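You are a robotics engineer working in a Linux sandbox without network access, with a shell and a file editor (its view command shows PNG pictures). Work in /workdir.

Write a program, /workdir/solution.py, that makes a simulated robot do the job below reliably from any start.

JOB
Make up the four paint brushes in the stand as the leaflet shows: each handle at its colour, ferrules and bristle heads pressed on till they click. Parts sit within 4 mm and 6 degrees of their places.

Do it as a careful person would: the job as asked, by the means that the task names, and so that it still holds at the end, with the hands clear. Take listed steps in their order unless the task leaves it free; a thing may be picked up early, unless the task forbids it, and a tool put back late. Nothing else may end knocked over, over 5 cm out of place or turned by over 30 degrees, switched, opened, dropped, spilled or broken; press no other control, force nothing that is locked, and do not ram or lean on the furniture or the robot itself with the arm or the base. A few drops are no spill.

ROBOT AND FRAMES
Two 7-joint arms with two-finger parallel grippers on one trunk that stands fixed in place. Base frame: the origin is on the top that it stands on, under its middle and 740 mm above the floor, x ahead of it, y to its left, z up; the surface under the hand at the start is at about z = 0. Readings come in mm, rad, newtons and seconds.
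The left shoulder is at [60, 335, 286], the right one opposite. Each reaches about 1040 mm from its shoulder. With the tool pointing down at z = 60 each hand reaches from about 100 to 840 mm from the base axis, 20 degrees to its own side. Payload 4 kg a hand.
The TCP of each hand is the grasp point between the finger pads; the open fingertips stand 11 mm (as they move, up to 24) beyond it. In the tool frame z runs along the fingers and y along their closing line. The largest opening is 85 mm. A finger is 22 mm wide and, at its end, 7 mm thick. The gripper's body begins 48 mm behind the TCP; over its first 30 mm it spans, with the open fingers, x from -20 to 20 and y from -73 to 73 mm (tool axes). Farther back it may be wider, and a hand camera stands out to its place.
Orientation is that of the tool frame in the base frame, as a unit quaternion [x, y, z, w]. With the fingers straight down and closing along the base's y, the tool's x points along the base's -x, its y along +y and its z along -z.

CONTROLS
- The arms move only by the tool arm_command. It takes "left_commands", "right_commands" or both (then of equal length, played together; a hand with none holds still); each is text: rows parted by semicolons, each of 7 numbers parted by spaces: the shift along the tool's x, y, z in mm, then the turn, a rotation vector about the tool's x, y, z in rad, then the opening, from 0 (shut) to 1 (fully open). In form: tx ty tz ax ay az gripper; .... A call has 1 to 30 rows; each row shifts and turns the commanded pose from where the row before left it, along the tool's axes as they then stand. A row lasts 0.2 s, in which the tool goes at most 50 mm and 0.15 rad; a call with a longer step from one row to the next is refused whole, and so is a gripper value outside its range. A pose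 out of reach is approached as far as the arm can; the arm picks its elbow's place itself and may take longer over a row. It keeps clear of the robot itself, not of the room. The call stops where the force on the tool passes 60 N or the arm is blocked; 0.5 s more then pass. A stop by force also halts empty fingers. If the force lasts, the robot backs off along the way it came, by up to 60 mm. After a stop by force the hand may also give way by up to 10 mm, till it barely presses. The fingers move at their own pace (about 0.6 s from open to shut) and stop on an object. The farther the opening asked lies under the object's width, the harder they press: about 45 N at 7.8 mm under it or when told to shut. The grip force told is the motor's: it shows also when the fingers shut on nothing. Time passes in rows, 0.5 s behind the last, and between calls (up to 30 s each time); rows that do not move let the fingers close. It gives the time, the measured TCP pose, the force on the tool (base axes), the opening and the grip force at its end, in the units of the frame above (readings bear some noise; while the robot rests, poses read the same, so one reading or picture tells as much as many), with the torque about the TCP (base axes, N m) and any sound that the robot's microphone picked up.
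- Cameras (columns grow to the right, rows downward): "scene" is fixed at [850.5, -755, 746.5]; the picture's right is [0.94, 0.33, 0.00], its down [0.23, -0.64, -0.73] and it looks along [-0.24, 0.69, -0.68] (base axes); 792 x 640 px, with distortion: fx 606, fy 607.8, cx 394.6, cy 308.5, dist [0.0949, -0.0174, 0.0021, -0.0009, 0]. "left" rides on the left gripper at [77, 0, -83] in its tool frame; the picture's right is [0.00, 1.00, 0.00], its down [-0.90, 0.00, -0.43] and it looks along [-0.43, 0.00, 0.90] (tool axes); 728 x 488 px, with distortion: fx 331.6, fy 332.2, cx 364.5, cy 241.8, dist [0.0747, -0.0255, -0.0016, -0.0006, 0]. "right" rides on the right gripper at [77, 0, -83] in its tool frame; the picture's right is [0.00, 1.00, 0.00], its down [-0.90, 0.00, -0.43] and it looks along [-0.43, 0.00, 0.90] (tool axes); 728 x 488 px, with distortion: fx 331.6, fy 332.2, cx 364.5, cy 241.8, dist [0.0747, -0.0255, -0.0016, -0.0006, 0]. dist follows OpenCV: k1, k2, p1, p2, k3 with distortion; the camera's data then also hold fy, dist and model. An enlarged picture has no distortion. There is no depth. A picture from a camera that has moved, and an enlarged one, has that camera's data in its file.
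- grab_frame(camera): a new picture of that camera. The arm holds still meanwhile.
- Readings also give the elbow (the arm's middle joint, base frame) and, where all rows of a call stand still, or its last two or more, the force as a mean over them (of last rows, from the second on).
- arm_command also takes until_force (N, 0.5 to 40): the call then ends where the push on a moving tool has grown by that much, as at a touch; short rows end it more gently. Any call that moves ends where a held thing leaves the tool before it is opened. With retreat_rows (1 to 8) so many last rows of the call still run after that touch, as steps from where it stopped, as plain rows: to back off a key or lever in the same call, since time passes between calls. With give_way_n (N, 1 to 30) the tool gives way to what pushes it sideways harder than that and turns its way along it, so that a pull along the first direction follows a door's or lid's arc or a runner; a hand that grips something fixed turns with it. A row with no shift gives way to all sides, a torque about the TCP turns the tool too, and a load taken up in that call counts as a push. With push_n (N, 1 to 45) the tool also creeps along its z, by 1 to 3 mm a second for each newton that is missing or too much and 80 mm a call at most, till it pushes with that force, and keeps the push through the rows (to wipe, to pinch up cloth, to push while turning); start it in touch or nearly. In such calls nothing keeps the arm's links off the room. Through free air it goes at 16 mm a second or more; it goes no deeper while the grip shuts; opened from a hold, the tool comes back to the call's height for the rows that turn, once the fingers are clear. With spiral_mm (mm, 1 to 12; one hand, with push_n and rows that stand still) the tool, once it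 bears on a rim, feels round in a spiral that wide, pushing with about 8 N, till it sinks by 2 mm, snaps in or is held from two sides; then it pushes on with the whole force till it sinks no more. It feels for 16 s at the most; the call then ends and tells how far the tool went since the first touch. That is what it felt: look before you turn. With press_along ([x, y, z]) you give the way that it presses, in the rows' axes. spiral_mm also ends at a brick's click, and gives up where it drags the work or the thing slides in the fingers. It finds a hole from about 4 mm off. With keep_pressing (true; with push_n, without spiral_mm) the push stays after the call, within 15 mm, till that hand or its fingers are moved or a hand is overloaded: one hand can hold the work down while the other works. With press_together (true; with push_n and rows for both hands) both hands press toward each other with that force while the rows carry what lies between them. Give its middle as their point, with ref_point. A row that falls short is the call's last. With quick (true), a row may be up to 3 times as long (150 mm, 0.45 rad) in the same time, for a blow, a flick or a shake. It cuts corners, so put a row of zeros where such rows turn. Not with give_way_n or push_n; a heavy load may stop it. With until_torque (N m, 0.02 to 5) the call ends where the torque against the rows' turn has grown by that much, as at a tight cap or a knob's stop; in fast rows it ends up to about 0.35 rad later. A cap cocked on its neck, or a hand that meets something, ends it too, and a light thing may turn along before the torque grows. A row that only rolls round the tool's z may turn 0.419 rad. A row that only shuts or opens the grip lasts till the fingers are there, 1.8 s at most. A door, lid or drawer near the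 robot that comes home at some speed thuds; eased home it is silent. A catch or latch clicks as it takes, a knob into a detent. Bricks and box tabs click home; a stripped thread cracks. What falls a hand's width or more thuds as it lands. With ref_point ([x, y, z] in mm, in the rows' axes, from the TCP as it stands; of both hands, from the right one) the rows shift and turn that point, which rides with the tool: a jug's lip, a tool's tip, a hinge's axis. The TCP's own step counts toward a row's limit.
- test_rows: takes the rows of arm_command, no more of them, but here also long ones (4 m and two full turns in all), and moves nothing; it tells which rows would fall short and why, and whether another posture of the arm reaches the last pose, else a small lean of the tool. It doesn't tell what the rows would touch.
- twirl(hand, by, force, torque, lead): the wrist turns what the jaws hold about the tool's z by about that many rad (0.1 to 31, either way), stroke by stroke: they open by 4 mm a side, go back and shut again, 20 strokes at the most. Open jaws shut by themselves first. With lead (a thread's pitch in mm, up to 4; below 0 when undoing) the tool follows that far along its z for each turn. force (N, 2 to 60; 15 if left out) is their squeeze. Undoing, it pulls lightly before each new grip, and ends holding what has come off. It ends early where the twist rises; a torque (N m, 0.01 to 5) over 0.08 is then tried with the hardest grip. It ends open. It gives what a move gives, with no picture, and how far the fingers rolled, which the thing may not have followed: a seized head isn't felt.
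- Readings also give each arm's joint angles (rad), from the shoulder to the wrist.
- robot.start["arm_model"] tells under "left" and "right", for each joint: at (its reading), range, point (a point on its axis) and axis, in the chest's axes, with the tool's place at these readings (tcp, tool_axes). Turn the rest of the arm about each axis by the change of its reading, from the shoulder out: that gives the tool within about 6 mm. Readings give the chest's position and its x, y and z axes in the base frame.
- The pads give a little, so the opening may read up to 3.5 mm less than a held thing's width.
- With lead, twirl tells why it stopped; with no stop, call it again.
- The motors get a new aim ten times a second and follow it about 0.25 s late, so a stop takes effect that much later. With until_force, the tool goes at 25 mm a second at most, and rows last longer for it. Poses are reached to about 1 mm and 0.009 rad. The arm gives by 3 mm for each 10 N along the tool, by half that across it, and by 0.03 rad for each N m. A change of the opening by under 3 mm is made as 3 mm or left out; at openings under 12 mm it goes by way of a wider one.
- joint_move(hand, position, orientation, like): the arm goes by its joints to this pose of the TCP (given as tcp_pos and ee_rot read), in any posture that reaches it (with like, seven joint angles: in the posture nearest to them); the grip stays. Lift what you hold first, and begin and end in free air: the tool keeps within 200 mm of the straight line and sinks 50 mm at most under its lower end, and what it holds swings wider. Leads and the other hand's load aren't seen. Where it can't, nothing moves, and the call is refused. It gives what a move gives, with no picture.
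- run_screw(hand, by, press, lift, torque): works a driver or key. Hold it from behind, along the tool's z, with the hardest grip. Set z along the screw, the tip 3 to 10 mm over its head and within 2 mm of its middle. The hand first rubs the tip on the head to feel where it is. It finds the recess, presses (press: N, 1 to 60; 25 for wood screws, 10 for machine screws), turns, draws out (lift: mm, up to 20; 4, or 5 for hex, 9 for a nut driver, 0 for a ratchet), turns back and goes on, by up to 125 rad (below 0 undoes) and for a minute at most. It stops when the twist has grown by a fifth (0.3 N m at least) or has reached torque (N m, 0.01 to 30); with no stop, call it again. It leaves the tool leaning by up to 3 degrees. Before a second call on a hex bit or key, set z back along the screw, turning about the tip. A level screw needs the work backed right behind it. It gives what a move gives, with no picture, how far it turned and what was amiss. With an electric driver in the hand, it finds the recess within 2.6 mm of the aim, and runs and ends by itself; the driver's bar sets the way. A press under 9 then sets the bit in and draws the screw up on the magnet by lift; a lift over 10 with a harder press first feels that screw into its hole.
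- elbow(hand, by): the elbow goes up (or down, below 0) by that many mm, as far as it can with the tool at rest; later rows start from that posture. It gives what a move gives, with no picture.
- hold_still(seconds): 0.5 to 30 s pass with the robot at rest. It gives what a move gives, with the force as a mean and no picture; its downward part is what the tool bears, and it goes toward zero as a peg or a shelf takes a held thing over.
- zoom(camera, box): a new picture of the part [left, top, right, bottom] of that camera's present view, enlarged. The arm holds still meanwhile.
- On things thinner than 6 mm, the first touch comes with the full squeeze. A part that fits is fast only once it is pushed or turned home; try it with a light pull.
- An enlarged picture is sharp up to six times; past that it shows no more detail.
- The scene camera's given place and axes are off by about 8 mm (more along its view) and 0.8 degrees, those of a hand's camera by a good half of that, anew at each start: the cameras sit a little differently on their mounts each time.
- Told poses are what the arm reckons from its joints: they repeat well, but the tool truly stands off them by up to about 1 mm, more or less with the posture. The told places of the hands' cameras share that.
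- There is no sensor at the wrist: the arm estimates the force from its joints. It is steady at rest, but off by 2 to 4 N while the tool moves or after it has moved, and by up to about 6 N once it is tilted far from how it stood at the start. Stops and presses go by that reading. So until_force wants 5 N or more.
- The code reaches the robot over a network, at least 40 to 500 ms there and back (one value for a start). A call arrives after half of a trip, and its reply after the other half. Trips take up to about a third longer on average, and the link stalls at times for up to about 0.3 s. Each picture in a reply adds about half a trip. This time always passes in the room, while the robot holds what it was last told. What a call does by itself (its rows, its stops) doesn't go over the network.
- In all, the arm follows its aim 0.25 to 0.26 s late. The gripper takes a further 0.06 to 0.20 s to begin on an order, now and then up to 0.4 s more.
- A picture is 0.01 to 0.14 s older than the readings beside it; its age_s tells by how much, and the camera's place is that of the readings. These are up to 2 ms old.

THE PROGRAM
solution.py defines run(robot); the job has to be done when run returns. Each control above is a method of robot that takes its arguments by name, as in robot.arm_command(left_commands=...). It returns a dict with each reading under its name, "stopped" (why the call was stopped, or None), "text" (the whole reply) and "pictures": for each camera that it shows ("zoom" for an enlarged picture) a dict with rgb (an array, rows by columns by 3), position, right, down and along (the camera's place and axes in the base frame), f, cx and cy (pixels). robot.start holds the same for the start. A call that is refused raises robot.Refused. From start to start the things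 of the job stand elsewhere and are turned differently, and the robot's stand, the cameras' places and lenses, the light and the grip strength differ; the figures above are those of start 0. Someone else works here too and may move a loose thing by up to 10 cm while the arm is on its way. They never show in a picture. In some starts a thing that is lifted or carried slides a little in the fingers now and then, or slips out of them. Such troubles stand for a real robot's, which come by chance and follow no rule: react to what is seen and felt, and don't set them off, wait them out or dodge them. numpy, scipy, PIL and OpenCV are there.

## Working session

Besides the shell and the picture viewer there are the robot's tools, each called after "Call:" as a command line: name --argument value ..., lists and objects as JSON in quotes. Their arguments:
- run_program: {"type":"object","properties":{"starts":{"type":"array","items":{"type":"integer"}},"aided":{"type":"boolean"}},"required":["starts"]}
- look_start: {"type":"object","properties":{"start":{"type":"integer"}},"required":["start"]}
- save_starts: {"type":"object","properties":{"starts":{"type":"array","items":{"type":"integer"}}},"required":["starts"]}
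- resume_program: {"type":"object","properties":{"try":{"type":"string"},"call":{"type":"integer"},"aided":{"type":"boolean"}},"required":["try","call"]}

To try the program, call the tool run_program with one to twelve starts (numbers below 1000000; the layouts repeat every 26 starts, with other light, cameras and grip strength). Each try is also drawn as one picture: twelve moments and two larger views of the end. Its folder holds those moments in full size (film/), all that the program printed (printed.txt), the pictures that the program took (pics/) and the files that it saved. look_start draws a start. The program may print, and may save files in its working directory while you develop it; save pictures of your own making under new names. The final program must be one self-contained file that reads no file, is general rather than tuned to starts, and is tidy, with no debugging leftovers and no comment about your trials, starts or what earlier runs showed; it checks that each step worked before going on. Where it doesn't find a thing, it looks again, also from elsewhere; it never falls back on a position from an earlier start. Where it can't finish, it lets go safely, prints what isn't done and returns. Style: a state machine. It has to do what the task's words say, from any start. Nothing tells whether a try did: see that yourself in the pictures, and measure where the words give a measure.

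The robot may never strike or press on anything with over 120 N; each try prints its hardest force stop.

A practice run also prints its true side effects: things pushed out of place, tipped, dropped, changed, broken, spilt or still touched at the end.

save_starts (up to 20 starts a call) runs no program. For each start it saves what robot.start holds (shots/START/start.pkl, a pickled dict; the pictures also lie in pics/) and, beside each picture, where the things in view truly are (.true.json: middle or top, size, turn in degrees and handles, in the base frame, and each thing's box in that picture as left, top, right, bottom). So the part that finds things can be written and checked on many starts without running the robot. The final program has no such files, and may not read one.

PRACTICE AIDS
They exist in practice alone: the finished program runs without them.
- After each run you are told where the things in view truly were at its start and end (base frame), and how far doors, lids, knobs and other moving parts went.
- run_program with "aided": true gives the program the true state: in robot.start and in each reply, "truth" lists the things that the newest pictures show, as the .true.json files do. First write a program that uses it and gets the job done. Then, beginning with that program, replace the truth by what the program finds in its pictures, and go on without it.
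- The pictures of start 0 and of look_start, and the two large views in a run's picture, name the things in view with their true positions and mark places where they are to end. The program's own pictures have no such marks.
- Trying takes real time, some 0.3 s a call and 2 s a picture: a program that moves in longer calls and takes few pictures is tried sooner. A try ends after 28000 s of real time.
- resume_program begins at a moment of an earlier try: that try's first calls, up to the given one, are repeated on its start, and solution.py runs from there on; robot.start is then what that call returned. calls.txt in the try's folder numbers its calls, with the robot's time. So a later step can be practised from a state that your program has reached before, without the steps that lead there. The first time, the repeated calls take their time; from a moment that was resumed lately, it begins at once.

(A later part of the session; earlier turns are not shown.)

```bash
cd /workdir && cat src/e_bench.py
```

```text
# ---------------------------------------------------------------- what is known of the bench

HALF_ROLL = turn(Z, 180)


class Bench:
    """The arms, the cameras and where everything was last seen."""

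    def __init__(self, robot):
        self.arms = [Arm(robot, "left"), Arm(robot, "right")]
        self.scene = Camera(robot, "scene")
        self.cameras = [arm.camera for arm in self.arms] + [self.scene]
        self.parts = make_parts()
        self.board = self.stand = None
        self.calibrated = False

    def other(self, arm):
        return self.arms[arm is self.arms[0]]

    def loose_parts(self):
        return [part for part in self.parts if not part.seated and all(arm.load is not part for arm in self.arms)]

    def place_of(self, part):
        """Where the part belongs when its brush stands straight."""
        return self.stand @ shift(0, SOCKETS[part.colour] + part.offset, part.level) @ turn(Z, 90)

    def seat_of(self, part):
        """Where the part sits home as its carrier now stands."""
        return part.carrier.pose @ shift(part.offset, 0, part.kind.seat) if part.carrier else self.place_of(part)

    def seat_gap(self, part):
        return (inv(self.seat_of(part)) @ part.pose)[2, 3]

    def supports(self):
        return (TABLE + BOARD + RACK).at(self.board) + STAND.body.at(self.stand)

    def furniture(self):
        """What the arms' links must clear; until the stand is found, that is anything low."""
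        if self.board is None:
            return Boxes.of((120, 1100, -900, 900, 0, 280))
        return LEAFLET_ZONE.at(self.board) + self.supports()

    def part_boxes(self, *but):
        return Boxes.union(part.boxes() for part in self.parts if part.pose is not None and part not in but)

    def obstacles(self, *but):
        """What a hand must clear, the other arm and the given parts aside."""
        walls = Boxes.of() if self.board is None else WALLS.at(self.board)
        return self.furniture() + walls + ROBOT_BASE + self.part_boxes(*but)

    def ground(self, points):
        boxes = self.supports()
        local = np.einsum("pbi,bij->pbj", points[:, None] - boxes.middles, boxes.axes)
        over = (np.abs(local[..., :2]) < boxes.halves[:, :2]).all(2)
        return (over * (points[:, 2:] - local[..., 2] + boxes.halves[:, 2])).max(1)

    def on_table(self, points):
        front, along, _ = moved(inv(self.board), points).T
        return (front > -190) & (front < 270) & (np.abs(along) < 600)

    def patch(self, front, along, half_depth, half_length):
        """A flat region of the board."""
        return Boxes.of((-half_depth, half_depth, -half_length, half_length, 9, 30)).at(self.board @ shift(front, along))

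    def joint_region(self, part):
        """The region round a held part's lower end and what it goes onto."""
        if part.carrier:
            return Boxes.of((-part.carrier.shape.width / 2, part.carrier.shape.width / 2, -9, 9, -25, 20)).at(
                self.place_of(part) @ shift(-part.offset)).grown(10) + part.boxes().grown(10)
        return Boxes.of((-90, 90, -30, 30, 30, 50)).at(self.place_of(part)) + part.boxes().grown(8)

    def look(self, camera, region=None, doubt=0.01, bare=False):
        """One camera's view of a region, given as boxes; if bare, only the arms count as in the way."""
        blockers = Boxes.union(arm.own_blockers() if arm is camera.arm else arm.boxes() for arm in self.arms)
        if self.calibrated and not bare:
            blockers += (RACK.grown(-0.7) + LEAFLET_ZONE).at(self.board) + STAND.core.at(self.stand)
        return camera.look(blockers, region and region.corners(4), doubt)

    def hand_views(self, region, arm):
        """Views of a region from both hands; this arm's is trusted most."""
        views = [self.look(arm.camera, region, 0.2), self.look(self.other(arm).camera, region, 0.9)]
        return [view for view in views if view]

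    def views(self, region, arm=None, count=2):
        """Views of a region: the working arm's, which is trusted most, and those of other cameras."""
        views = []
        for camera in sorted(self.cameras, key=lambda camera: (camera.arm is not arm, camera.arm is not None)):
            if len(views) < count and (view := self.look(camera, region, 0.2 if arm and camera.arm is arm else 0.9)):
                views.append(view)
        return views

    def board_tint(self, view):
        spots = moved(self.board, list(itertools.product((-75, 65, 90), range(-200, 201, 20), [BOARD_TOP])))
        spots = spots[view.shows(spots)]
        return view.sample(view.project(spots)[0], 2) if len(spots) else np.zeros((1, 3))

    def calibrate_hands(self, sightings):
        self.stand, errors = solve_mounts(sightings, levelled(sightings[0][2].pose))
        self.board = self.stand
        for camera, error in errors.items():
            camera.error = camera.error @ error
            tints = [self.board_tint(view) for seer, view, _ in sightings if seer is camera]
            camera.tint = camera.tint + np.median(np.concatenate(tints), axis=0)

    def calibrate_scene(self):
        """Set the scene camera so that it sees the stand where the hands' cameras do."""
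        regions = STAND.body.at(self.stand).grown(25), self.patch(65, 230, 200, 230), self.patch(65, -230, 200, 230)
        views = [view for region in regions if (view := self.look(self.scene, region, bare=True))]
        found = Fit(STAND, self.stand)
        for reach in (30, 8):
            found = fit(STAND, found.pose, views, spread(12, 1), reach, STAND_TOP)
        dev_fit("scene", None, found, views)  #DEV
        if found.share < 0.4:
            raise Trouble("the stand does not show from the scene camera")
        self.scene.error = self.scene.error @ inv(views[0].pose) @ self.stand @ inv(found.pose) @ views[0].pose
        self.scene.tint = self.scene.tint + np.median(self.board_tint(views[0]), axis=0)
        self.calibrated = True

    def forget(self, part):
        part.pose, part.seated, part.home = None, False, False

    def past_others(self, views, *parts):
        """The views with all parts but these counted as in the way."""
        return [view.behind(self.part_boxes(*parts).grown(-0.8)) for view in views]

    def note_grooves(self, part, views):
        """Turn a ferrule's pose over if its grooves show at the other end."""
        if part.kind is FERRULE:
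            part.grooves += groove_sign(part.shape, part.pose, views)
            if part.grooves < 0:
                part.pose, part.grooves = part.pose @ shift(z=part.shape.height) @ turn(Y, 180), -part.grooves

    def track(self, part, views, reach=7):
        """Renew a loose part's pose, or forget it if the part is no longer there."""
        views = self.past_others(views, part)
        found = fit_resting(part.shape, part.pose, views, self.ground, reach)
        dev_fit("track", part, found, views)  #DEV
        part.pose = found.pose if found.merit > FAIR_MERIT or found.outline > 0.52 else None
        if part.pose is not None:
            self.note_grooves(part, views)
        return part.pose is not None

    def refresh(self, views):
        """Check the loose parts that the views show well, and search for those that are missing."""
        for part in self.loose_parts():
            if part.pose is not None:
                clear = [view for view in self.past_others(views, part)
                         if view.shows(part.boxes().grown(-2).corners(3)).mean() > 0.7]
                if clear and fit(part.shape, part.pose, clear, spread(0.7, 1), 3).merit < FAIR_MERIT + 0.05:
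                    self.track(part, views)
        missing = [part for part in self.loose_parts() if part.pose is None]
        views = [view.behind(self.part_boxes().grown(1)) for view in views]
        for found in search([part.shape for part in missing], views, self.ground, self.on_table):
            if found.boxes().gap(self.part_boxes()) > -4:
                part = next(part for part in missing if part.shape is found.shape and part.pose is None)
                part.pose, part.grooves = found.pose, 0.1
                dev_fit("found", part, found, views)  #DEV
                self.note_grooves(part, views)

    def look_round(self, arm):
        """See what lies on the board round a hand, without moving."""
        front, along, _ = moved(inv(self.board), arm.tool[:3, 3])
        views = self.look(arm.camera, doubt=0.5), self.look(self.scene, self.patch(front, along, 170, 170), 0.9)
        self.refresh([view for view in views if view])

    def measure_grip(self, arm, views):
        """Renew where the load sits in the fingers; it may have slid or swung about the closing line."""
        part = arm.load
        views = self.past_others(views, part)
        pads = shift(z=tip_reach(arm.opening) - 7)
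        closing = np.abs(arm.grip[1, :3]) > 0.7
        slack = spread(np.where(closing, 0.4, 3.0), np.where(closing, 4.0, 0.6))
        pivot_z = (inv(arm.grip) @ pads)[2, 3]
        fits = []
        for swing in (0, -7, 7, -15, 15, -25, 25, -37, 37, -50, 50):
            guess = arm.tool @ pads @ turn(Y, swing) @ inv(pads) @ arm.grip
            fits.append(fit(part.shape, guess, views, slack, 8, pivot_z))
            best = max(fits, key=lambda found: found.share)
            if swing >= 0 and best.share > 0.6 - swing / 200:
                break
        dev_fit("grip", part, best, views)  #DEV
        if best.share < 0.3:
            raise Trouble(f"the {part.name} does not show in the {arm.name} hand")
        part.pose = best.pose
        self.note_grooves(part, views)
        arm.grip = inv(arm.tool) @ part.pose

    def measure_seated(self, part, views):
        """Renew the poses of a brush's parts from this one; the brush can lean in its socket."""
        found = fit(part.shape, self.place_of(part), self.past_others(views, part), spread(0.7, (1.5, 1.5, 2.5)), 8,
                    pivot_z=45 - part.level)
        dev_fit("seated", part, found, self.past_others(views, part))  #DEV
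        if found.share < 0.3:
            return False
        lean = found.pose @ inv(self.place_of(part))
        for mate in self.parts:
            if mate.seated and mate.colour == part.colour:
                mate.pose = lean @ self.place_of(mate)
        return True

    def measure_carrier(self, part, views):
        """Renew the pose of what a part goes onto; if it is not there, look for the stand again."""
        if part.carrier and self.measure_seated(part.carrier, views):
            return
        slack = spread((3, 3, 0.5), (0.1, 0.1, 0.15))
        found = fit(STAND, self.stand, self.past_others(views), slack, 6, STAND_TOP)
        dev_fit("stand", None, found, self.past_others(views))  #DEV
        if part.carrier or found.share < 0.4:
            found = sight_stand(self.look(self.scene, STAND.body.at(self.stand).grown(100), bare=True))
        if not found:
            raise Trouble("the stand does not show")
        change = levelled(found.pose) @ inv(self.stand)
        self.stand = change @ self.stand
        for mate in self.parts:
            if mate.seated:
                mate.pose = change @ mate.pose
```

```bash
cd /workdir && cat src/f_planner.py
```

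```text
# ---------------------------------------------------------------- planning

CLEARANCE, ELBOW_ROOM = 25.0, 65.0


@dataclass
class Hold:
    """A way to hold a part: the tool's pose in the part's frame, and the width between the pads."""
    cost: float
    tool: np.ndarray
    width: float


@dataclass
class Grasp:
    """A hold for one arm, with the opening to come in with and the way back to where the tips are clear."""
    cost: float
    arm: Arm
    part: Part
    hold: Hold
    opening: float
    standoff: float
    direct: bool

    def tool(self, back=0.0):
        return self.part.pose @ self.hold.tool @ shift(z=-back)


def cheapest(options, extra_cost):
    """The (total cost, option) that is least; options are (cost, ...) tuples. None if none will do."""
    best = None
    for option in sorted(options, key=lambda option: option[0]):
        if best and option[0] >= best[0] - 0.35:
            break
        total = option[0] + extra_cost(*option[1:])
        if total < (best[0] if best else np.inf):
            best = (total, *option[1:])
    return best


def holds_at(cost, point, down, closing, width, tilts, beyond):
    """Holds that tilt about the closing line through a point, the tips `beyond(tilt)` past it."""
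    return [Hold(cost + (tilt / 25) ** 2, shift(*point) @ turn(closing, tilt) @ frame(down, side * closing)
                 @ shift(z=beyond(np.radians(tilt)) - tip_reach(width)), width)
            for tilt in tilts for side in (1, -1)]


def top_holds(part):
    """Holds by the faces from the top end: the ones for seating a part."""
    return [hold for k, height in enumerate(part.kind.top_holds)
            for hold in holds_at(k, (height + 9) * Z, -Z, Y, part.kind.thickness, range(-32, 33, 8), lambda tilt: 9)]


def resting_holds(part):
    """The holds in which a part can be lifted from where it rests."""
    kind, height = part.kind, part.shape.height
    up = max((X, Y, Z, -X, -Y, -Z), key=lambda axis: part.pose[2, :3] @ axis)
    if up[2] > 0:
        return top_holds(part)
    if up[2] < 0:
        return holds_at(0, 10 * Z, Z, X, part.width, (-35, -20, 20, 35), lambda tilt: 8)
    if up[0]:
        return holds_at(0, up * (part.width / 2 - 10) + 6 * Z, -up, Y, kind.thickness, range(-30, 31, 15), lambda tilt: 8)
    places = [(0.4 * k, z * Z, X, part.width) for k, z in enumerate(kind.side_holds)]
    if kind is not HANDLE:
        length = 34 if kind is FERRULE else 67
        places += [(abs(x) / 30, x * X + height / 2 * Z, Z, length) for x in np.array([0, -1, 1]) * (part.width / 2 - 11)]
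    return [hold for cost, point, closing, width in places for gap in (2.0, 4.5)
            for hold in holds_at(cost + 0.3 * (gap - 2), point, -up, closing, width, range(-54, 55, 9),
                                 lambda tilt: (kind.thickness / 2 - gap - 11 * abs(np.sin(tilt))) / np.cos(tilt))]


def hold_of(arm):
    return Hold(0.0, inv(arm.grip), arm.opening)


def is_top_hold(tool):
    return tool[2, 2] < -0.7 and abs(tool[1, 1]) > 0.9


def standoff(part, hold):
    """How far back along the tool the fingertips are clear of the part."""
    return tip_reach(hold.width) + 14 - part.shape.body.at(inv(hold.tool)).corners()[:, 2].min()


class Planner:
    """Chooses grasps, meeting places and ways that the arms can reach and that touch nothing."""

    def __init__(self, bench):
        self.bench = bench

    def arm_boxes(self, arm, tool):
        """The room that an arm takes with its tool at this pose."""
        posture = arm.chain.posture(tool)
        elbow = arm.chain.forward(posture[1])[1] if posture else arm.elbow
        return hand_boxes(FULL_OPENING).at(tool) + arm.chain.links(tool, elbow)

    def free_effort(self, arm, tool, obstacles):
        """The cost of a pose in free air."""
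        effort = arm.chain.effort(tool)
        return effort if effort < np.inf and hand_boxes(FULL_OPENING).at(tool).gap(obstacles) > CLEARANCE else np.inf

    def hover(self, part):
        """Where a held part is measured before it is seated: above its place, and aside so as not to hide it."""
        return self.bench.place_of(part) @ shift(0, 24 if part.carrier else 0, part.kind.depth + 14)

    def seating(self, arm, part, tool):
        """(cost, roll) of the better of the two ways round to seat a part held in a top hold, or None."""
        place, obstacles = self.bench.place_of(part), self.bench.obstacles(part)

        def effort(roll):
            if hand_boxes(part.kind.thickness).at(place @ roll @ tool).gap(obstacles) < 0.8:
                return np.inf
            return arm.chain.effort(place @ shift(z=-15) @ roll @ tool, self.hover(part) @ shift(z=20) @ roll @ tool)

        return cheapest([(0, np.eye(4)), (0, HALF_ROLL)], effort) if is_top_hold(tool) else None

    def takeovers(self, taker, part, hold):
        """(cost, hold) for each way in which the taker can take a held part over and seat it."""
        giver = hand_boxes(hold.width).at(hold.tool) + finger_boxes(round(min(hold.width + 12, 85))).at(hold.tool)
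        options = []
        for top in top_holds(part):
            gap = hand_boxes(top.width + 14).at(top.tool).gap(giver)
            if gap > 1.2 and HAND_BODY.at(top.tool).gap(giver) > 4 and (seating := self.seating(taker, part, top.tool)):
                options.append((top.cost + seating[0] + max(0, 3 - gap), top))
        return options

    def opening_for(self, part, hold, obstacles):
        """(cost, opening) with which the fingers get round the part best, or None."""
        tool = part.pose @ hold.tool
        supports = self.bench.supports()

        def crowding(opening):
            swept = hand_boxes(hold.width).at(tool) + Boxes.union(
                hand_boxes(opening).at(tool @ shift(z=-back)) for back in (0, 20, 45))
            if swept.gap(supports) < 0.9 or (gap := swept.at(shift(z=5)).gap(obstacles)) < 0.9:
                return np.inf
            return 0.5 * max(0, 5 - gap)

        return cheapest([(cost, min(hold.width + play, FULL_OPENING)) for cost, play in ((0, 16), (0.5, 9), (1.2, 5))],
                        crowding)

    def grasp(self, part, direct, obstacles=None, like=None):
        """The best grasp of a resting part; if direct, one from which it can be seated without a set-down."""
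        obstacles = obstacles or self.bench.obstacles(part)

        def effort(arm, hold):
            tool = part.pose @ hold.tool
            cost = arm.chain.effort(tool, tool @ shift(z=-standoff(part, hold) - 25), shift(z=35) @ tool)
            if cost == np.inf or not (opening := self.opening_for(part, hold, obstacles)):
                return np.inf
            if direct and is_top_hold(hold.tool):
                cost += (self.seating(arm, part, hold.tool) or [np.inf])[0]
            elif direct:
                cost += min((cost for cost, _ in self.takeovers(self.bench.other(arm), part, hold)), default=np.inf)
            return cost + opening[0]

        def wariness(arm, hold):
            return sum(0.5 + 1.5 * (distance(failure.hold.tool, hold.tool) < (10, 15)).all()
                       for failure in part.failures if failure.arm is arm)

        options = [(hold.cost + wariness(arm, hold), arm, hold) for arm in self.bench.arms for hold in resting_holds(part)
                   if not like or arm is like.arm and (distance(like.hold.tool, hold.tool) < (18, 12)).all()]
        best = cheapest(options, effort)
        if not best:
            return None
        cost, arm, hold = best
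        return Grasp(cost, arm, part, hold, self.opening_for(part, hold, obstacles)[1], standoff(part, hold), direct)

    def meeting(self, giver, part, hold):
        """(cost, the part's pose, the taker's hold) for a hand-over, low above the board if it can be; or None."""
        bench, taker = self.bench, self.bench.other(giver)
        obstacles = bench.obstacles(part)
        wish = moved(inv(bench.board), (part.middle + bench.place_of(part)[:3, 3]) / 2)[1]
        spots = [(height / 90 + abs(along - wish) / 400 + abs(front - 100) / 100, moved(bench.board, (front, along, height)))
                 for front in (100, 140, 30) for along in range(-240, 241, 80) for height in (105, 150, 220, 320)]
        turns = [(abs(yaw) / 90 + abs(pitch) / 60 + lean / 60, turn(Z, yaw) @ turn(Y, -lean) @ turn(X, pitch))
                 for yaw in range(-66, 67, 22) for pitch in (0, -20, 20) for lean in (0, 20, 40)]
        options = []
        for cost, top in sorted(self.takeovers(taker, part, hold), key=lambda option: option[0])[:2]:
            ways = hold.tool[:3, 2], top.tool[:3, 2]
            facing = frame(-Z, taker.side * Y) @ inv(frame(ways[0] + ways[1], ways[0] - ways[1], part.shape.height / 2 * Z))
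            options += [(cost + spot_cost + turn_cost, spot, turned, facing, top)
                        for spot_cost, spot in spots for turn_cost, turned in turns]

        def effort(spot, turned, facing, top):
            place, cost, links = shift(*spot) @ turned @ facing, 0.0, []
            for arm, held in ((taker, top), (giver, hold)):
                tools = place @ held.tool, place @ held.tool @ shift(z=-standoff(part, held) - 25)
                cost += arm.chain.effort(*tools)
                if cost == np.inf or Boxes.union(hand_boxes(held.width + 14).at(tool) for tool in tools).gap(obstacles) < 18:
                    return np.inf
                links.append(arm.chain.links(*arm.chain.forward(arm.chain.posture(tools[0])[1])))
            clear = min(part.shape.body.at(place).gap(obstacles), links[0].gap(links[1]) - 30,
                        (links[0] + links[1]).gap(bench.furniture()))
            return cost if clear > 18 else np.inf

        best = cheapest(options, effort)
        return best and (best[0], shift(*best[1]) @ best[2] @ best[3], best[4])

    def set_down_pose(self, arm, part, tool):
        """A free place on the board for a held part, if possible one from which it can be seated; or None."""
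        bench = self.bench
        obstacles, others = bench.obstacles(part), bench.part_boxes(part) + RACK.at(bench.board) + STAND.body.at(bench.stand)
        rests = [rest.pose @ roll for rest in part.shape.rests for roll in (np.eye(4), HALF_ROLL)]
        if part.kind is FERRULE:
            rests.append(STANDING @ shift(z=part.shape.height) @ turn(X, 180))
        rest = min(rests, key=lambda rest: (rest @ tool)[2, 2] - 0.45 * abs(rest[2, 1]))
        rest = shift(*-moved(rest, part.shape.height / 2 * Z)[:2]) @ rest
        hand = hand_boxes(min(arm.opening + 12, FULL_OPENING)).at(tool)

        def effort(place):
            if part.shape.body.at(place).gap(others) < 12 or hand.at(shift(z=6) @ place).gap(obstacles) < 4:
                return np.inf
            cost = arm.chain.effort(place @ tool, shift(z=50) @ place @ tool, place @ tool @ shift(z=-70))
            if cost < np.inf:
                grasp = self.grasp(replace(part, pose=place), True, obstacles)
                cost += grasp.cost / 3 if grasp else 6
            return cost

        places = [bench.board @ shift(front, along) @ turn(Z, yaw) @ rest
                  for front in (92, 130, 20) for along in range(-300, 301, 50) for yaw in range(0, 360, 45)]
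        best = cheapest([(norm(place[:2, 3] - (560, 0)) / 100 + distance(place, part.pose)[1] / 200, place)
                         for place in places], effort)

    def viewpoint(self, arm, target, range_, yaw, tilts):
        """A tool pose from which the hand's camera has the target in the free middle of its picture, or None."""
        aim = self.bench.board @ shift(*target) @ turn(Z, yaw) @ frame(-Z, -X)
        inward = unit(np.cross(Z, arm.chain.shoulder - aim[:3, 3])) @ aim[:3, :3]
        options = [(abs(tilt - tilts[0]) / 15, aim @ turn(inward, tilt) @ shift(z=-range_) @ turn(X, -13) @ inv(arm.camera.mount))
                   for tilt in tilts]
        obstacles = self.bench.obstacles()
        best = cheapest(options, lambda tool: self.free_effort(arm, tool, obstacles))

    def parking(self, arm, keep_clear):
        """A pose aside from which the hand's camera sees the stand and which leaves the scene camera's view free."""
        bench = self.bench
        target = moved(bench.stand, 150 * Z)
        watched = Boxes.of((-10, 10, -170, 170, 70, 250), (-80, 220, -400, 380, 10, 40)).at(bench.board).corners(5)
        obstacles = bench.obstacles(arm.load) + Boxes.of((-80, 200, -250, 250, 0, 700)).at(bench.board)
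        other, options = bench.other(arm).boxes(), []
        for eye in itertools.product(range(150, 691, 90), np.arange(300, 781, 80) * arm.side, (440,)):
            outward = unit((eye - target) * (1, 1, 0))
            down = unit(-Z - 0.35 * outward)
            for roll in (0, -40, 40):
                tool = frame(down, np.cross(down, outward), eye) @ turn(Z, roll) @ shift(*-arm.camera.mount[:3, 3])
                options.append((norm(eye - target) / 300 + abs(roll) / 80, tool))

        def effort(tool):
            cost = self.free_effort(arm, tool, obstacles)
            if cost == np.inf or (boxes := self.arm_boxes(arm, tool)).gap(keep_clear + other) < CLEARANCE:
                return np.inf
            crowding = (ELBOW_ROOM + 15 - boxes.gap(keep_clear, ELBOW_ROOM + 15)) / 15
            return cost + crowding + 12 * boxes.hide(watched, bench.scene.pose[:3, 3]).mean()

        best = cheapest(options, effort)

    def route(self, arm, goal):
        """Tool poses along a way in joint space that keeps clear of everything, or None."""
        bench, chain = self.bench, arm.chain
        start, end = arm.joints, chain.posture(goal)[1]
        errors = inv(chain.forward(start)[0]) @ arm.tool, inv(chain.forward(end)[0]) @ goal
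        other = bench.other(arm).boxes()
        obstacles, furniture = bench.obstacles(arm.load) + other, bench.furniture() + other
        hand = hand_boxes(arm.opening) + (arm.load.shape.body.at(arm.grip) if arm.load else Boxes.of())
        ends = np.array([arm.tool[:3, 3], goal[:3, 3]])

        def clearance(tool, elbow):
            gap = min(hand.at(tool).gap(obstacles), chain.links(tool, elbow).gap(furniture))
            if arm.load:
                gap = min(gap, 230 - moved(inv(bench.board), tool[:3, 3])[0])
            return gap

        def tools_along(stops):
            marks = np.r_[0, np.abs(np.diff(stops, axis=0) * (1.5, 1.5, 1, 1.3, 1, 1, 0.5)).max(1).cumsum()] + 1e-6
            shares = np.linspace(0, 1, int(marks[-1] / 0.07) + 3)[1:]
            tools = []
            for share in shares:
                tool, elbow = chain.forward([np.interp(share * marks[-1], marks, column) for column in stops.T])
                tools.append(tool @ between(*errors, share))
                needed = min(CLEARANCE, (at_ends + 0.2 * norm(ends - tool[:3, 3], axis=1)).min())
                if clearance(tools[-1], elbow) < needed:
                    return None
            return tools

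        at_ends = np.array([clearance(arm.tool, chain.forward(start)[1]), clearance(goal, chain.forward(end)[1])])
        at_ends = np.minimum(at_ends - 3, 0.7 * at_ends)
        random = np.random.default_rng(0)
        lift = -np.eye(7)[1] * chain.signs[1]
        low, high = chain.limits[:, 0] + 0.15, chain.limits[:, 1] - 0.1
        low[[3, 5]] = 0.35
        ways = [np.array([start, end])]
        for scatter in np.linspace(0, 0.45, 240):
            shares = np.sort(random.choice((0, 0, 0.3, 0.5, 0.7, 1, 1), 2))[:, None]
            vias = start + shares * (end - start) + random.uniform(0, 0.55, (2, 1)) * lift
            vias += scatter * random.normal(size=(2, 7)) * (1, 0.3, 0, 1, 0, 0.7, 0.7)
            ways.append(np.array([start, *np.clip(vias, low, high), end]))
        ways.sort(key=lambda way: norm(np.diff(way, axis=0)[:, :6], axis=1).sum())
        return next(filter(None, map(tools_along, ways)), None)
```

```bash
cd /workdir && cat src/g_machine.py
```

```text
# ---------------------------------------------------------------- the state machine

class State(Enum):
    FIND_STAND = auto()
    CALIBRATE = auto()
    SURVEY = auto()
    CHOOSE = auto()
    APPROACH = auto()
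    PICK = auto()
    CARRY = auto()
    HAND_OVER = auto()
    SET_DOWN = auto()
    ALIGN = auto()
    INSERT = auto()
    PRESS = auto()
    LET_GO = auto()
    VERIFY = auto()
    REGRIP = auto()
    FINAL_CHECK = auto()
    RECOVER = auto()
    GIVE_UP = auto()
    DONE = auto()


MOST_TROUBLES, MOST_SURVEYS, MOST_REGRIPS, MOST_STEPS = 25, 5, 2, 400
LOOKOUTS = ((400, 430, 400), (450, 220, 430), (560, 260, 400))
CALIBRATION_VIEWS = ((0, 260, 0), (-80, 330, 0), (0, 220, 25), (80, 330, 0), (140, 280, 0), (-140, 280, 0))
# For each round of a search: (front, along) of the spot on the board, the camera's range and its yaw.
SURVEY_VIEWS = (((70, 215, 470, 0),),
                ((110, 110, 330, 0), (90, 350, 330, 0)),
                ((120, 120, 380, 70), (20, 420, 380, -40)),
                ((-30, 130, 420, -70), (170, 330, 300, 40)))


class Job:
    """Each state is the method of that name, which returns the next state."""

    def __init__(self, robot):
        self.robot = robot
        self.bench = Bench(robot)
        self.planner = Planner(self.bench)
        self.part = self.arm = self.grasp = None
        self.troubles = self.surveys = self.misses = 0

    def run(self):
        state = State.FIND_STAND
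        for step in itertools.count():
            if state is State.DONE:
                return
            if step > MOST_STEPS or self.troubles > MOST_TROUBLES:
                state = State.GIVE_UP
            dev_state(self, state)  #DEV
            try:
                state = getattr(self, state.name.lower())()
            except (Trouble, self.robot.Refused) as trouble:
                print(f"{state.name}: {trouble}")
                self.troubles += 1
                state = State.RECOVER

    # Getting about

    def travel(self, arm, goal):
        if (distance(arm.tool, goal) < (12, 6)).all():
            return arm.settle(goal)
        posture = arm.chain.posture(goal)
        tools = posture and self.planner.route(arm, goal)
        if not tools:
            raise Trouble(f"no clear way for the {arm.name} arm")
        arm.parked = False
        arm.move(*tools)
        if (distance(arm.tool, goal) > (8, 3)).any() and not arm.take_posture(goal, posture[1]):
            raise Trouble(f"the {arm.name} arm fell short")

    def park(self, arm, keep_clear=Boxes.of()):
        if not arm.parked or arm.boxes().gap(keep_clear, ELBOW_ROOM) < ELBOW_ROOM:
            goal = self.planner.parking(arm, keep_clear)
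            if goal is None:
                raise Trouble(f"no room for the {arm.name} arm")
            self.travel(arm, goal)
            arm.parked = True

    def park_both(self):
        for arm in sorted(self.bench.arms, key=lambda arm: arm.side * arm.tool[1, 3]):
            self.park(arm)

    def reach(self, arm, goal):
        """Travel, with the other arm out of the way."""
        self.park(self.bench.other(arm), self.planner.arm_boxes(arm, goal))
        self.travel(arm, goal)

    # Finding things

    def find_stand(self):
        bench = self.bench
        for lookout in (None, *LOOKOUTS):
            for arm in bench.arms if lookout else ():
                self.travel(arm, frame(-Z, Y, np.multiply(lookout, (1, arm.side, 1))))
            for camera in bench.cameras:
                if found := sight_stand(bench.look(camera)):
                    bench.board = bench.stand = levelled(found.pose)
                    return State.CALIBRATE
        raise Trouble("the stand does not show")

    def calibrate(self):
        """See the stand from several sides, to learn its place and how the cameras truly sit."""
        bench, sightings = self.bench, []
        for arm in bench.arms:
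            for yaw, range_, tilt in CALIBRATION_VIEWS:
                tool = self.planner.viewpoint(arm, STAND_TOP * Z, range_, yaw, (tilt, tilt + 10, tilt - 10))
                if tool is not None:
                    self.reach(arm, tool)
                    arm.settle(tool, 1.5)
                    view = bench.look(arm.camera, STAND.body.at(bench.stand).grown(20), bare=True)
                    if found := view and sight_stand(view):
                        sightings.append((arm.camera, view, found))
            if sum(camera is arm.camera for camera, _, _ in sightings) < 2:
                raise Trouble(f"the stand does not show from the {arm.name} hand")
        bench.calibrate_hands(sightings)
        self.park_both()
        bench.calibrate_scene()
        return State.SURVEY

    def survey(self):
        """Look over the board for the missing parts, from other places each time."""
        bench, views = self.bench, []
        if self.surveys >= MOST_SURVEYS:
            return State.GIVE_UP
        spots = SURVEY_VIEWS[self.surveys % len(SURVEY_VIEWS)]
        self.surveys += 1
        for arm, (front, along, range_, yaw) in itertools.product(bench.arms, spots):
            target = np.array([front, along * arm.side, BOARD_TOP])
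            tool = self.planner.viewpoint(arm, target, range_, yaw * arm.side, (0, 8, 16, 24, 32, -8, -16))
            if tool is not None:
                arm.set_jaws(FULL_OPENING)
                self.reach(arm, tool)
                arm.settle(tool, 1.5)
                views.append(bench.look(arm.camera, bench.patch(*target[:2], 0.39 * range_, 0.54 * range_), 0.7))
        self.park_both()
        views += [bench.look(bench.scene, bench.patch(65, along, 185, 170), 0.7) for along in (280, 0, -280)]
        bench.refresh([view for view in views if view])
        return State.CHOOSE

    def choose(self):
        """Take the easiest part of the leaflet's present step, or move aside one that is in its way."""
        bench = self.bench
        loose = bench.loose_parts()
        if not loose:
            return State.FINAL_CHECK
        found = [part for part in loose if part.pose is not None]
        if len(found) < len(loose) and self.surveys < 2:
            return State.SURVEY
        due = [part for part in found if part.kind is loose[0].kind]
        near = [part for part in found if any(part is not mate and part.boxes().gap(mate.boxes()) < 30 for mate in due)]
        for parts, direct in ((due, True), (due, False), (near, False)):
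            grasps = [grasp for part in parts if (grasp := self.planner.grasp(part, direct))]
            if grasps:
                self.grasp = min(grasps, key=lambda grasp: grasp.cost + len(grasp.part.failures))
                self.part, self.arm = self.grasp.part, self.grasp.arm
                return State.APPROACH
        return State.SURVEY

    # Picking up

    def approach(self):
        """Go to the part and look again, since it may have been moved."""
        bench, part, arm = self.bench, self.part, self.arm
        expected = part.pose
        self.reach(arm, self.grasp.tool(self.grasp.standoff + 25))
        arm.set_jaws(self.grasp.opening)
        if not bench.track(part, bench.views(part.boxes().grown(14), arm)):
            bench.look_round(arm)
        elif (distance(expected, part.pose) < (12, 12)).all():
            if grasp := self.planner.grasp(part, self.grasp.direct, like=self.grasp):
                self.grasp = grasp
                return State.PICK
            part.failures += (self.grasp,)
        return State.CHOOSE

    def pick(self):
        part, arm, grasp = self.part, self.arm, self.grasp
        arm.set_jaws(grasp.opening)
        arm.way_out = grasp.tool(grasp.standoff + 25)
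        arm.settle(grasp.tool(grasp.standoff - 4))
        left = arm.feel(grasp.tool(), 8)
        if left > 4:
            raise Trouble(f"the {arm.name} hand met something {left:.0f} mm short of the {part.name}")
        if left > 1:
            arm.settle(arm.tool @ shift(z=-1.5))
        arm.take(part, grasp.hold.width)
        arm.way_out = shift(z=35) @ arm.tool
        arm.back_out()
        self.misses = 0
        return State.CARRY

    def carry(self):
        """Decide where the held part goes next."""
        part, arm = self.part, self.arm
        if any(not mate.seated and mate.level < part.level for mate in self.bench.parts) or self.misses > 5:
            return State.SET_DOWN
        return State.ALIGN if self.planner.seating(arm, part, inv(arm.grip)) else State.HAND_OVER

    def hand_over(self):
        """Pass the part to the other hand, which takes it from its top end."""
        bench, part, giver = self.bench, self.part, self.arm
        taker = bench.other(giver)
        meeting = self.planner.meeting(giver, part, hold_of(giver))
        if not meeting:
            return State.SET_DOWN
        _, place, top = meeting
        self.reach(giver, giver.carrying(place))
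        taker.set_jaws(top.width + 14)
        self.travel(taker, place @ top.tool @ shift(z=-standoff(part, top) - 15))
        bench.measure_grip(giver, bench.hand_views(part.boxes().grown(14), taker))
        tops = [(cost + distance(top.tool, option.tool)[1] / 10, option)
                for cost, option in self.planner.takeovers(taker, part, hold_of(giver))
                if (distance(place @ top.tool, part.pose @ option.tool) < (15, 14)).all()]
        best = cheapest(tops, lambda option: taker.chain.effort(part.pose @ option.tool))
        if not best:
            self.misses += 1
            return State.CARRY
        top = best[1]
        goal = part.pose @ top.tool
        taker.way_out = goal @ shift(z=-standoff(part, top) - 15)
        taker.settle(goal @ shift(z=4 - standoff(part, top)))
        if (left := taker.feel(goal, 7)) > 3:
            raise Trouble(f"the {taker.name} hand met something {left:.0f} mm short of the {part.name}")
        taker.take(part, top.width)
        taker.way_out, giver.way_out = None, giver.tool @ shift(z=-standoff(part, hold_of(giver)) - 25)
        self.arm, self.misses = taker, 0
        giver.release(giver.opening + 12)
        giver.back_out()
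        return State.CARRY

    def set_down(self):
        """Lay the held part on a free spot of the board."""
        part, arm = self.part, self.arm
        place = self.planner.set_down_pose(arm, part, inv(arm.grip))
        if place is None:
            raise Trouble(f"no room to lay the {part.name} down")
        self.reach(arm, arm.carrying(shift(z=50) @ place))
        arm.way_out = arm.tool
        arm.feel(arm.carrying(shift(z=-4) @ place), 6)
        arm.way_out = arm.tool @ shift(z=-standoff(part, hold_of(arm)) - 25)
        arm.release(arm.opening + 12)
        arm.back_out()
        part.failures += (self.grasp,)
        self.bench.look_round(arm)
        return State.CHOOSE

    # Seating

    def align(self):
        """Hold the part over its place, and measure both it and what it goes onto."""
        bench, part, arm = self.bench, self.part, self.arm
        _, roll = self.planner.seating(arm, part, inv(arm.grip))
        arm.grip = arm.grip @ roll
        hover = self.planner.hover(part)
        self.reach(arm, arm.carrying(shift(z=20) @ hover))
        arm.settle(arm.carrying(hover))
        views = bench.views(bench.joint_region(part), arm, 2 + (self.misses > 0))
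        bench.measure_grip(arm, views)
        bench.measure_carrier(part, views)
        if (distance(part.pose, self.planner.hover(part)) > (6, 4)).any():
            self.misses += 0.5
            return State.CARRY
        return State.INSERT

    def insert(self):
        """Lower the part until it touches; if that is early, look whether it is on the rim or past it."""
        bench, part, arm = self.bench, self.part, self.arm
        seat, depth = bench.seat_of(part), part.kind.depth
        arm.clicked = False
        arm.way_out = arm.carrying(seat @ shift(z=depth + 14))
        arm.move(arm.way_out)
        arm.settle(arm.carrying(seat @ shift(z=depth + 6)), 0.3)
        arm.feel(arm.carrying(seat @ shift(z=-8)), 8, pace=4.0)
        dev_log("insert", bench.seat_gap(part), arm.force)  #DEV
        if bench.seat_gap(part) > part.kind.entered and self.misses >= 2:
            arm.push(10, spiral_mm=4)
            dev_log("spiral", bench.seat_gap(part), arm.force)  #DEV
        if bench.seat_gap(part) > part.kind.entered and not arm.clicked:
            views = bench.views(bench.joint_region(part), arm, 3)
            bench.measure_grip(arm, views)
            bench.measure_carrier(part, views)
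            if bench.seat_gap(part) > depth - 3.5:
                raise Trouble(f"the {part.name} came down on the rim")
        return State.PRESS

    def press(self):
        """A ferrule or a head has to click; a handle only has to reach the bottom of its socket."""
        part, arm = self.part, self.arm
        if part.carrier:
            arm.press_home()
        elif self.bench.seat_gap(part) > part.kind.entered:
            for force in (15, 25, 6):
                arm.push(force)
            if self.bench.seat_gap(part) > part.kind.entered:
                raise Trouble(f"the {part.name} stuck in its socket")
        return State.LET_GO

    def let_go(self):
        """Stand the brush straight and open the hand."""
        part, arm = self.part, self.arm
        place = self.bench.place_of(part)
        arm.move(arm.carrying(shift(z=(part.pose - place)[2, 3]) @ place))
        dev_log("let go", arm.force, arm.tool[:3, 3])  #DEV
        arm.way_out = arm.tool @ shift(z=-standoff(part, hold_of(arm)) - 25)
        part.seated, part.home = True, arm.clicked or not part.carrier
        arm.release(arm.opening + 16)
        arm.back_out()
        return State.VERIFY

    def verify(self):
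        bench, part = self.bench, self.part
        if not bench.measure_seated(part, bench.views(part.boxes().grown(14), self.arm)):
            bench.forget(part)
            raise Trouble(f"the {part.name} is not at its place")
        self.surveys = 0
        return State.CHOOSE if part.home or part.regrips >= MOST_REGRIPS else State.REGRIP

    def regrip(self):
        """Take hold of a part on its brush again, to press it home or to stand the brush straight."""
        part = self.part
        part.regrips += 1
        grasp = self.planner.grasp(part, False)
        if not grasp:
            raise Trouble(f"no room to take hold of the {part.name} again")
        self.arm = arm = grasp.arm
        arm.set_jaws(grasp.opening)
        self.reach(arm, grasp.tool(grasp.standoff + 25))
        arm.way_out = arm.tool
        arm.settle(grasp.tool(grasp.standoff - 4))
        arm.feel(grasp.tool(), 8)
        arm.take(part, grasp.hold.width)
        arm.clicked = part.home
        return State.PRESS

    def final_check(self):
        """With the hands clear, see that each brush stands whole and straight."""
        bench = self.bench
        self.park_both()
        for self.part in bench.parts:
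            part = self.part
            if part.kind is HEAD:
                views = bench.views((part.boxes() + part.carrier.boxes()).grown(12), count=3)
                if not bench.measure_seated(part, views):
                    bench.forget(part)
                    return State.SURVEY
                if (distance(part.pose, bench.place_of(part)) > (2.4, 4)).any() and part.regrips < MOST_REGRIPS:
                    return State.REGRIP
        self.report()
        return State.DONE

    def report(self):
        undone = [part.name for part in self.bench.parts if not part.home]
        print("Not home: " + ", ".join(undone) if undone else "All four brushes are made up.")

    # When things go wrong

    def recover(self):
        """Get the hands back into free air, and go on from what they still hold."""
        bench = self.bench
        self.misses += 1
        for arm in sorted(bench.arms, key=lambda arm: arm.load is not None):
            if arm.load and arm.opening < 4:
                part, arm.load = arm.load, None
                bench.forget(part)
            if not arm.load and arm.asked == 0:
                arm.set_jaws(arm.opening + 12)
            arm.back_out()
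        if not bench.calibrated:
            return State.FIND_STAND
        if self.arm and self.arm.load:
            return State.CARRY
        if self.grasp:
            self.grasp.part.failures += (self.grasp,)
            bench.look_round(self.arm)
        return State.CHOOSE

    def give_up(self):
        for action in (self.recover, self.set_down, self.recover, self.park_both):
            try:
                if self.bench.calibrated and (action != self.set_down or self.arm and self.arm.load):
                    action()
            except (Trouble, self.robot.Refused) as trouble:
                print(trouble)
        self.report()
        return State.DONE


def run(robot):
    Job(robot).run()
```

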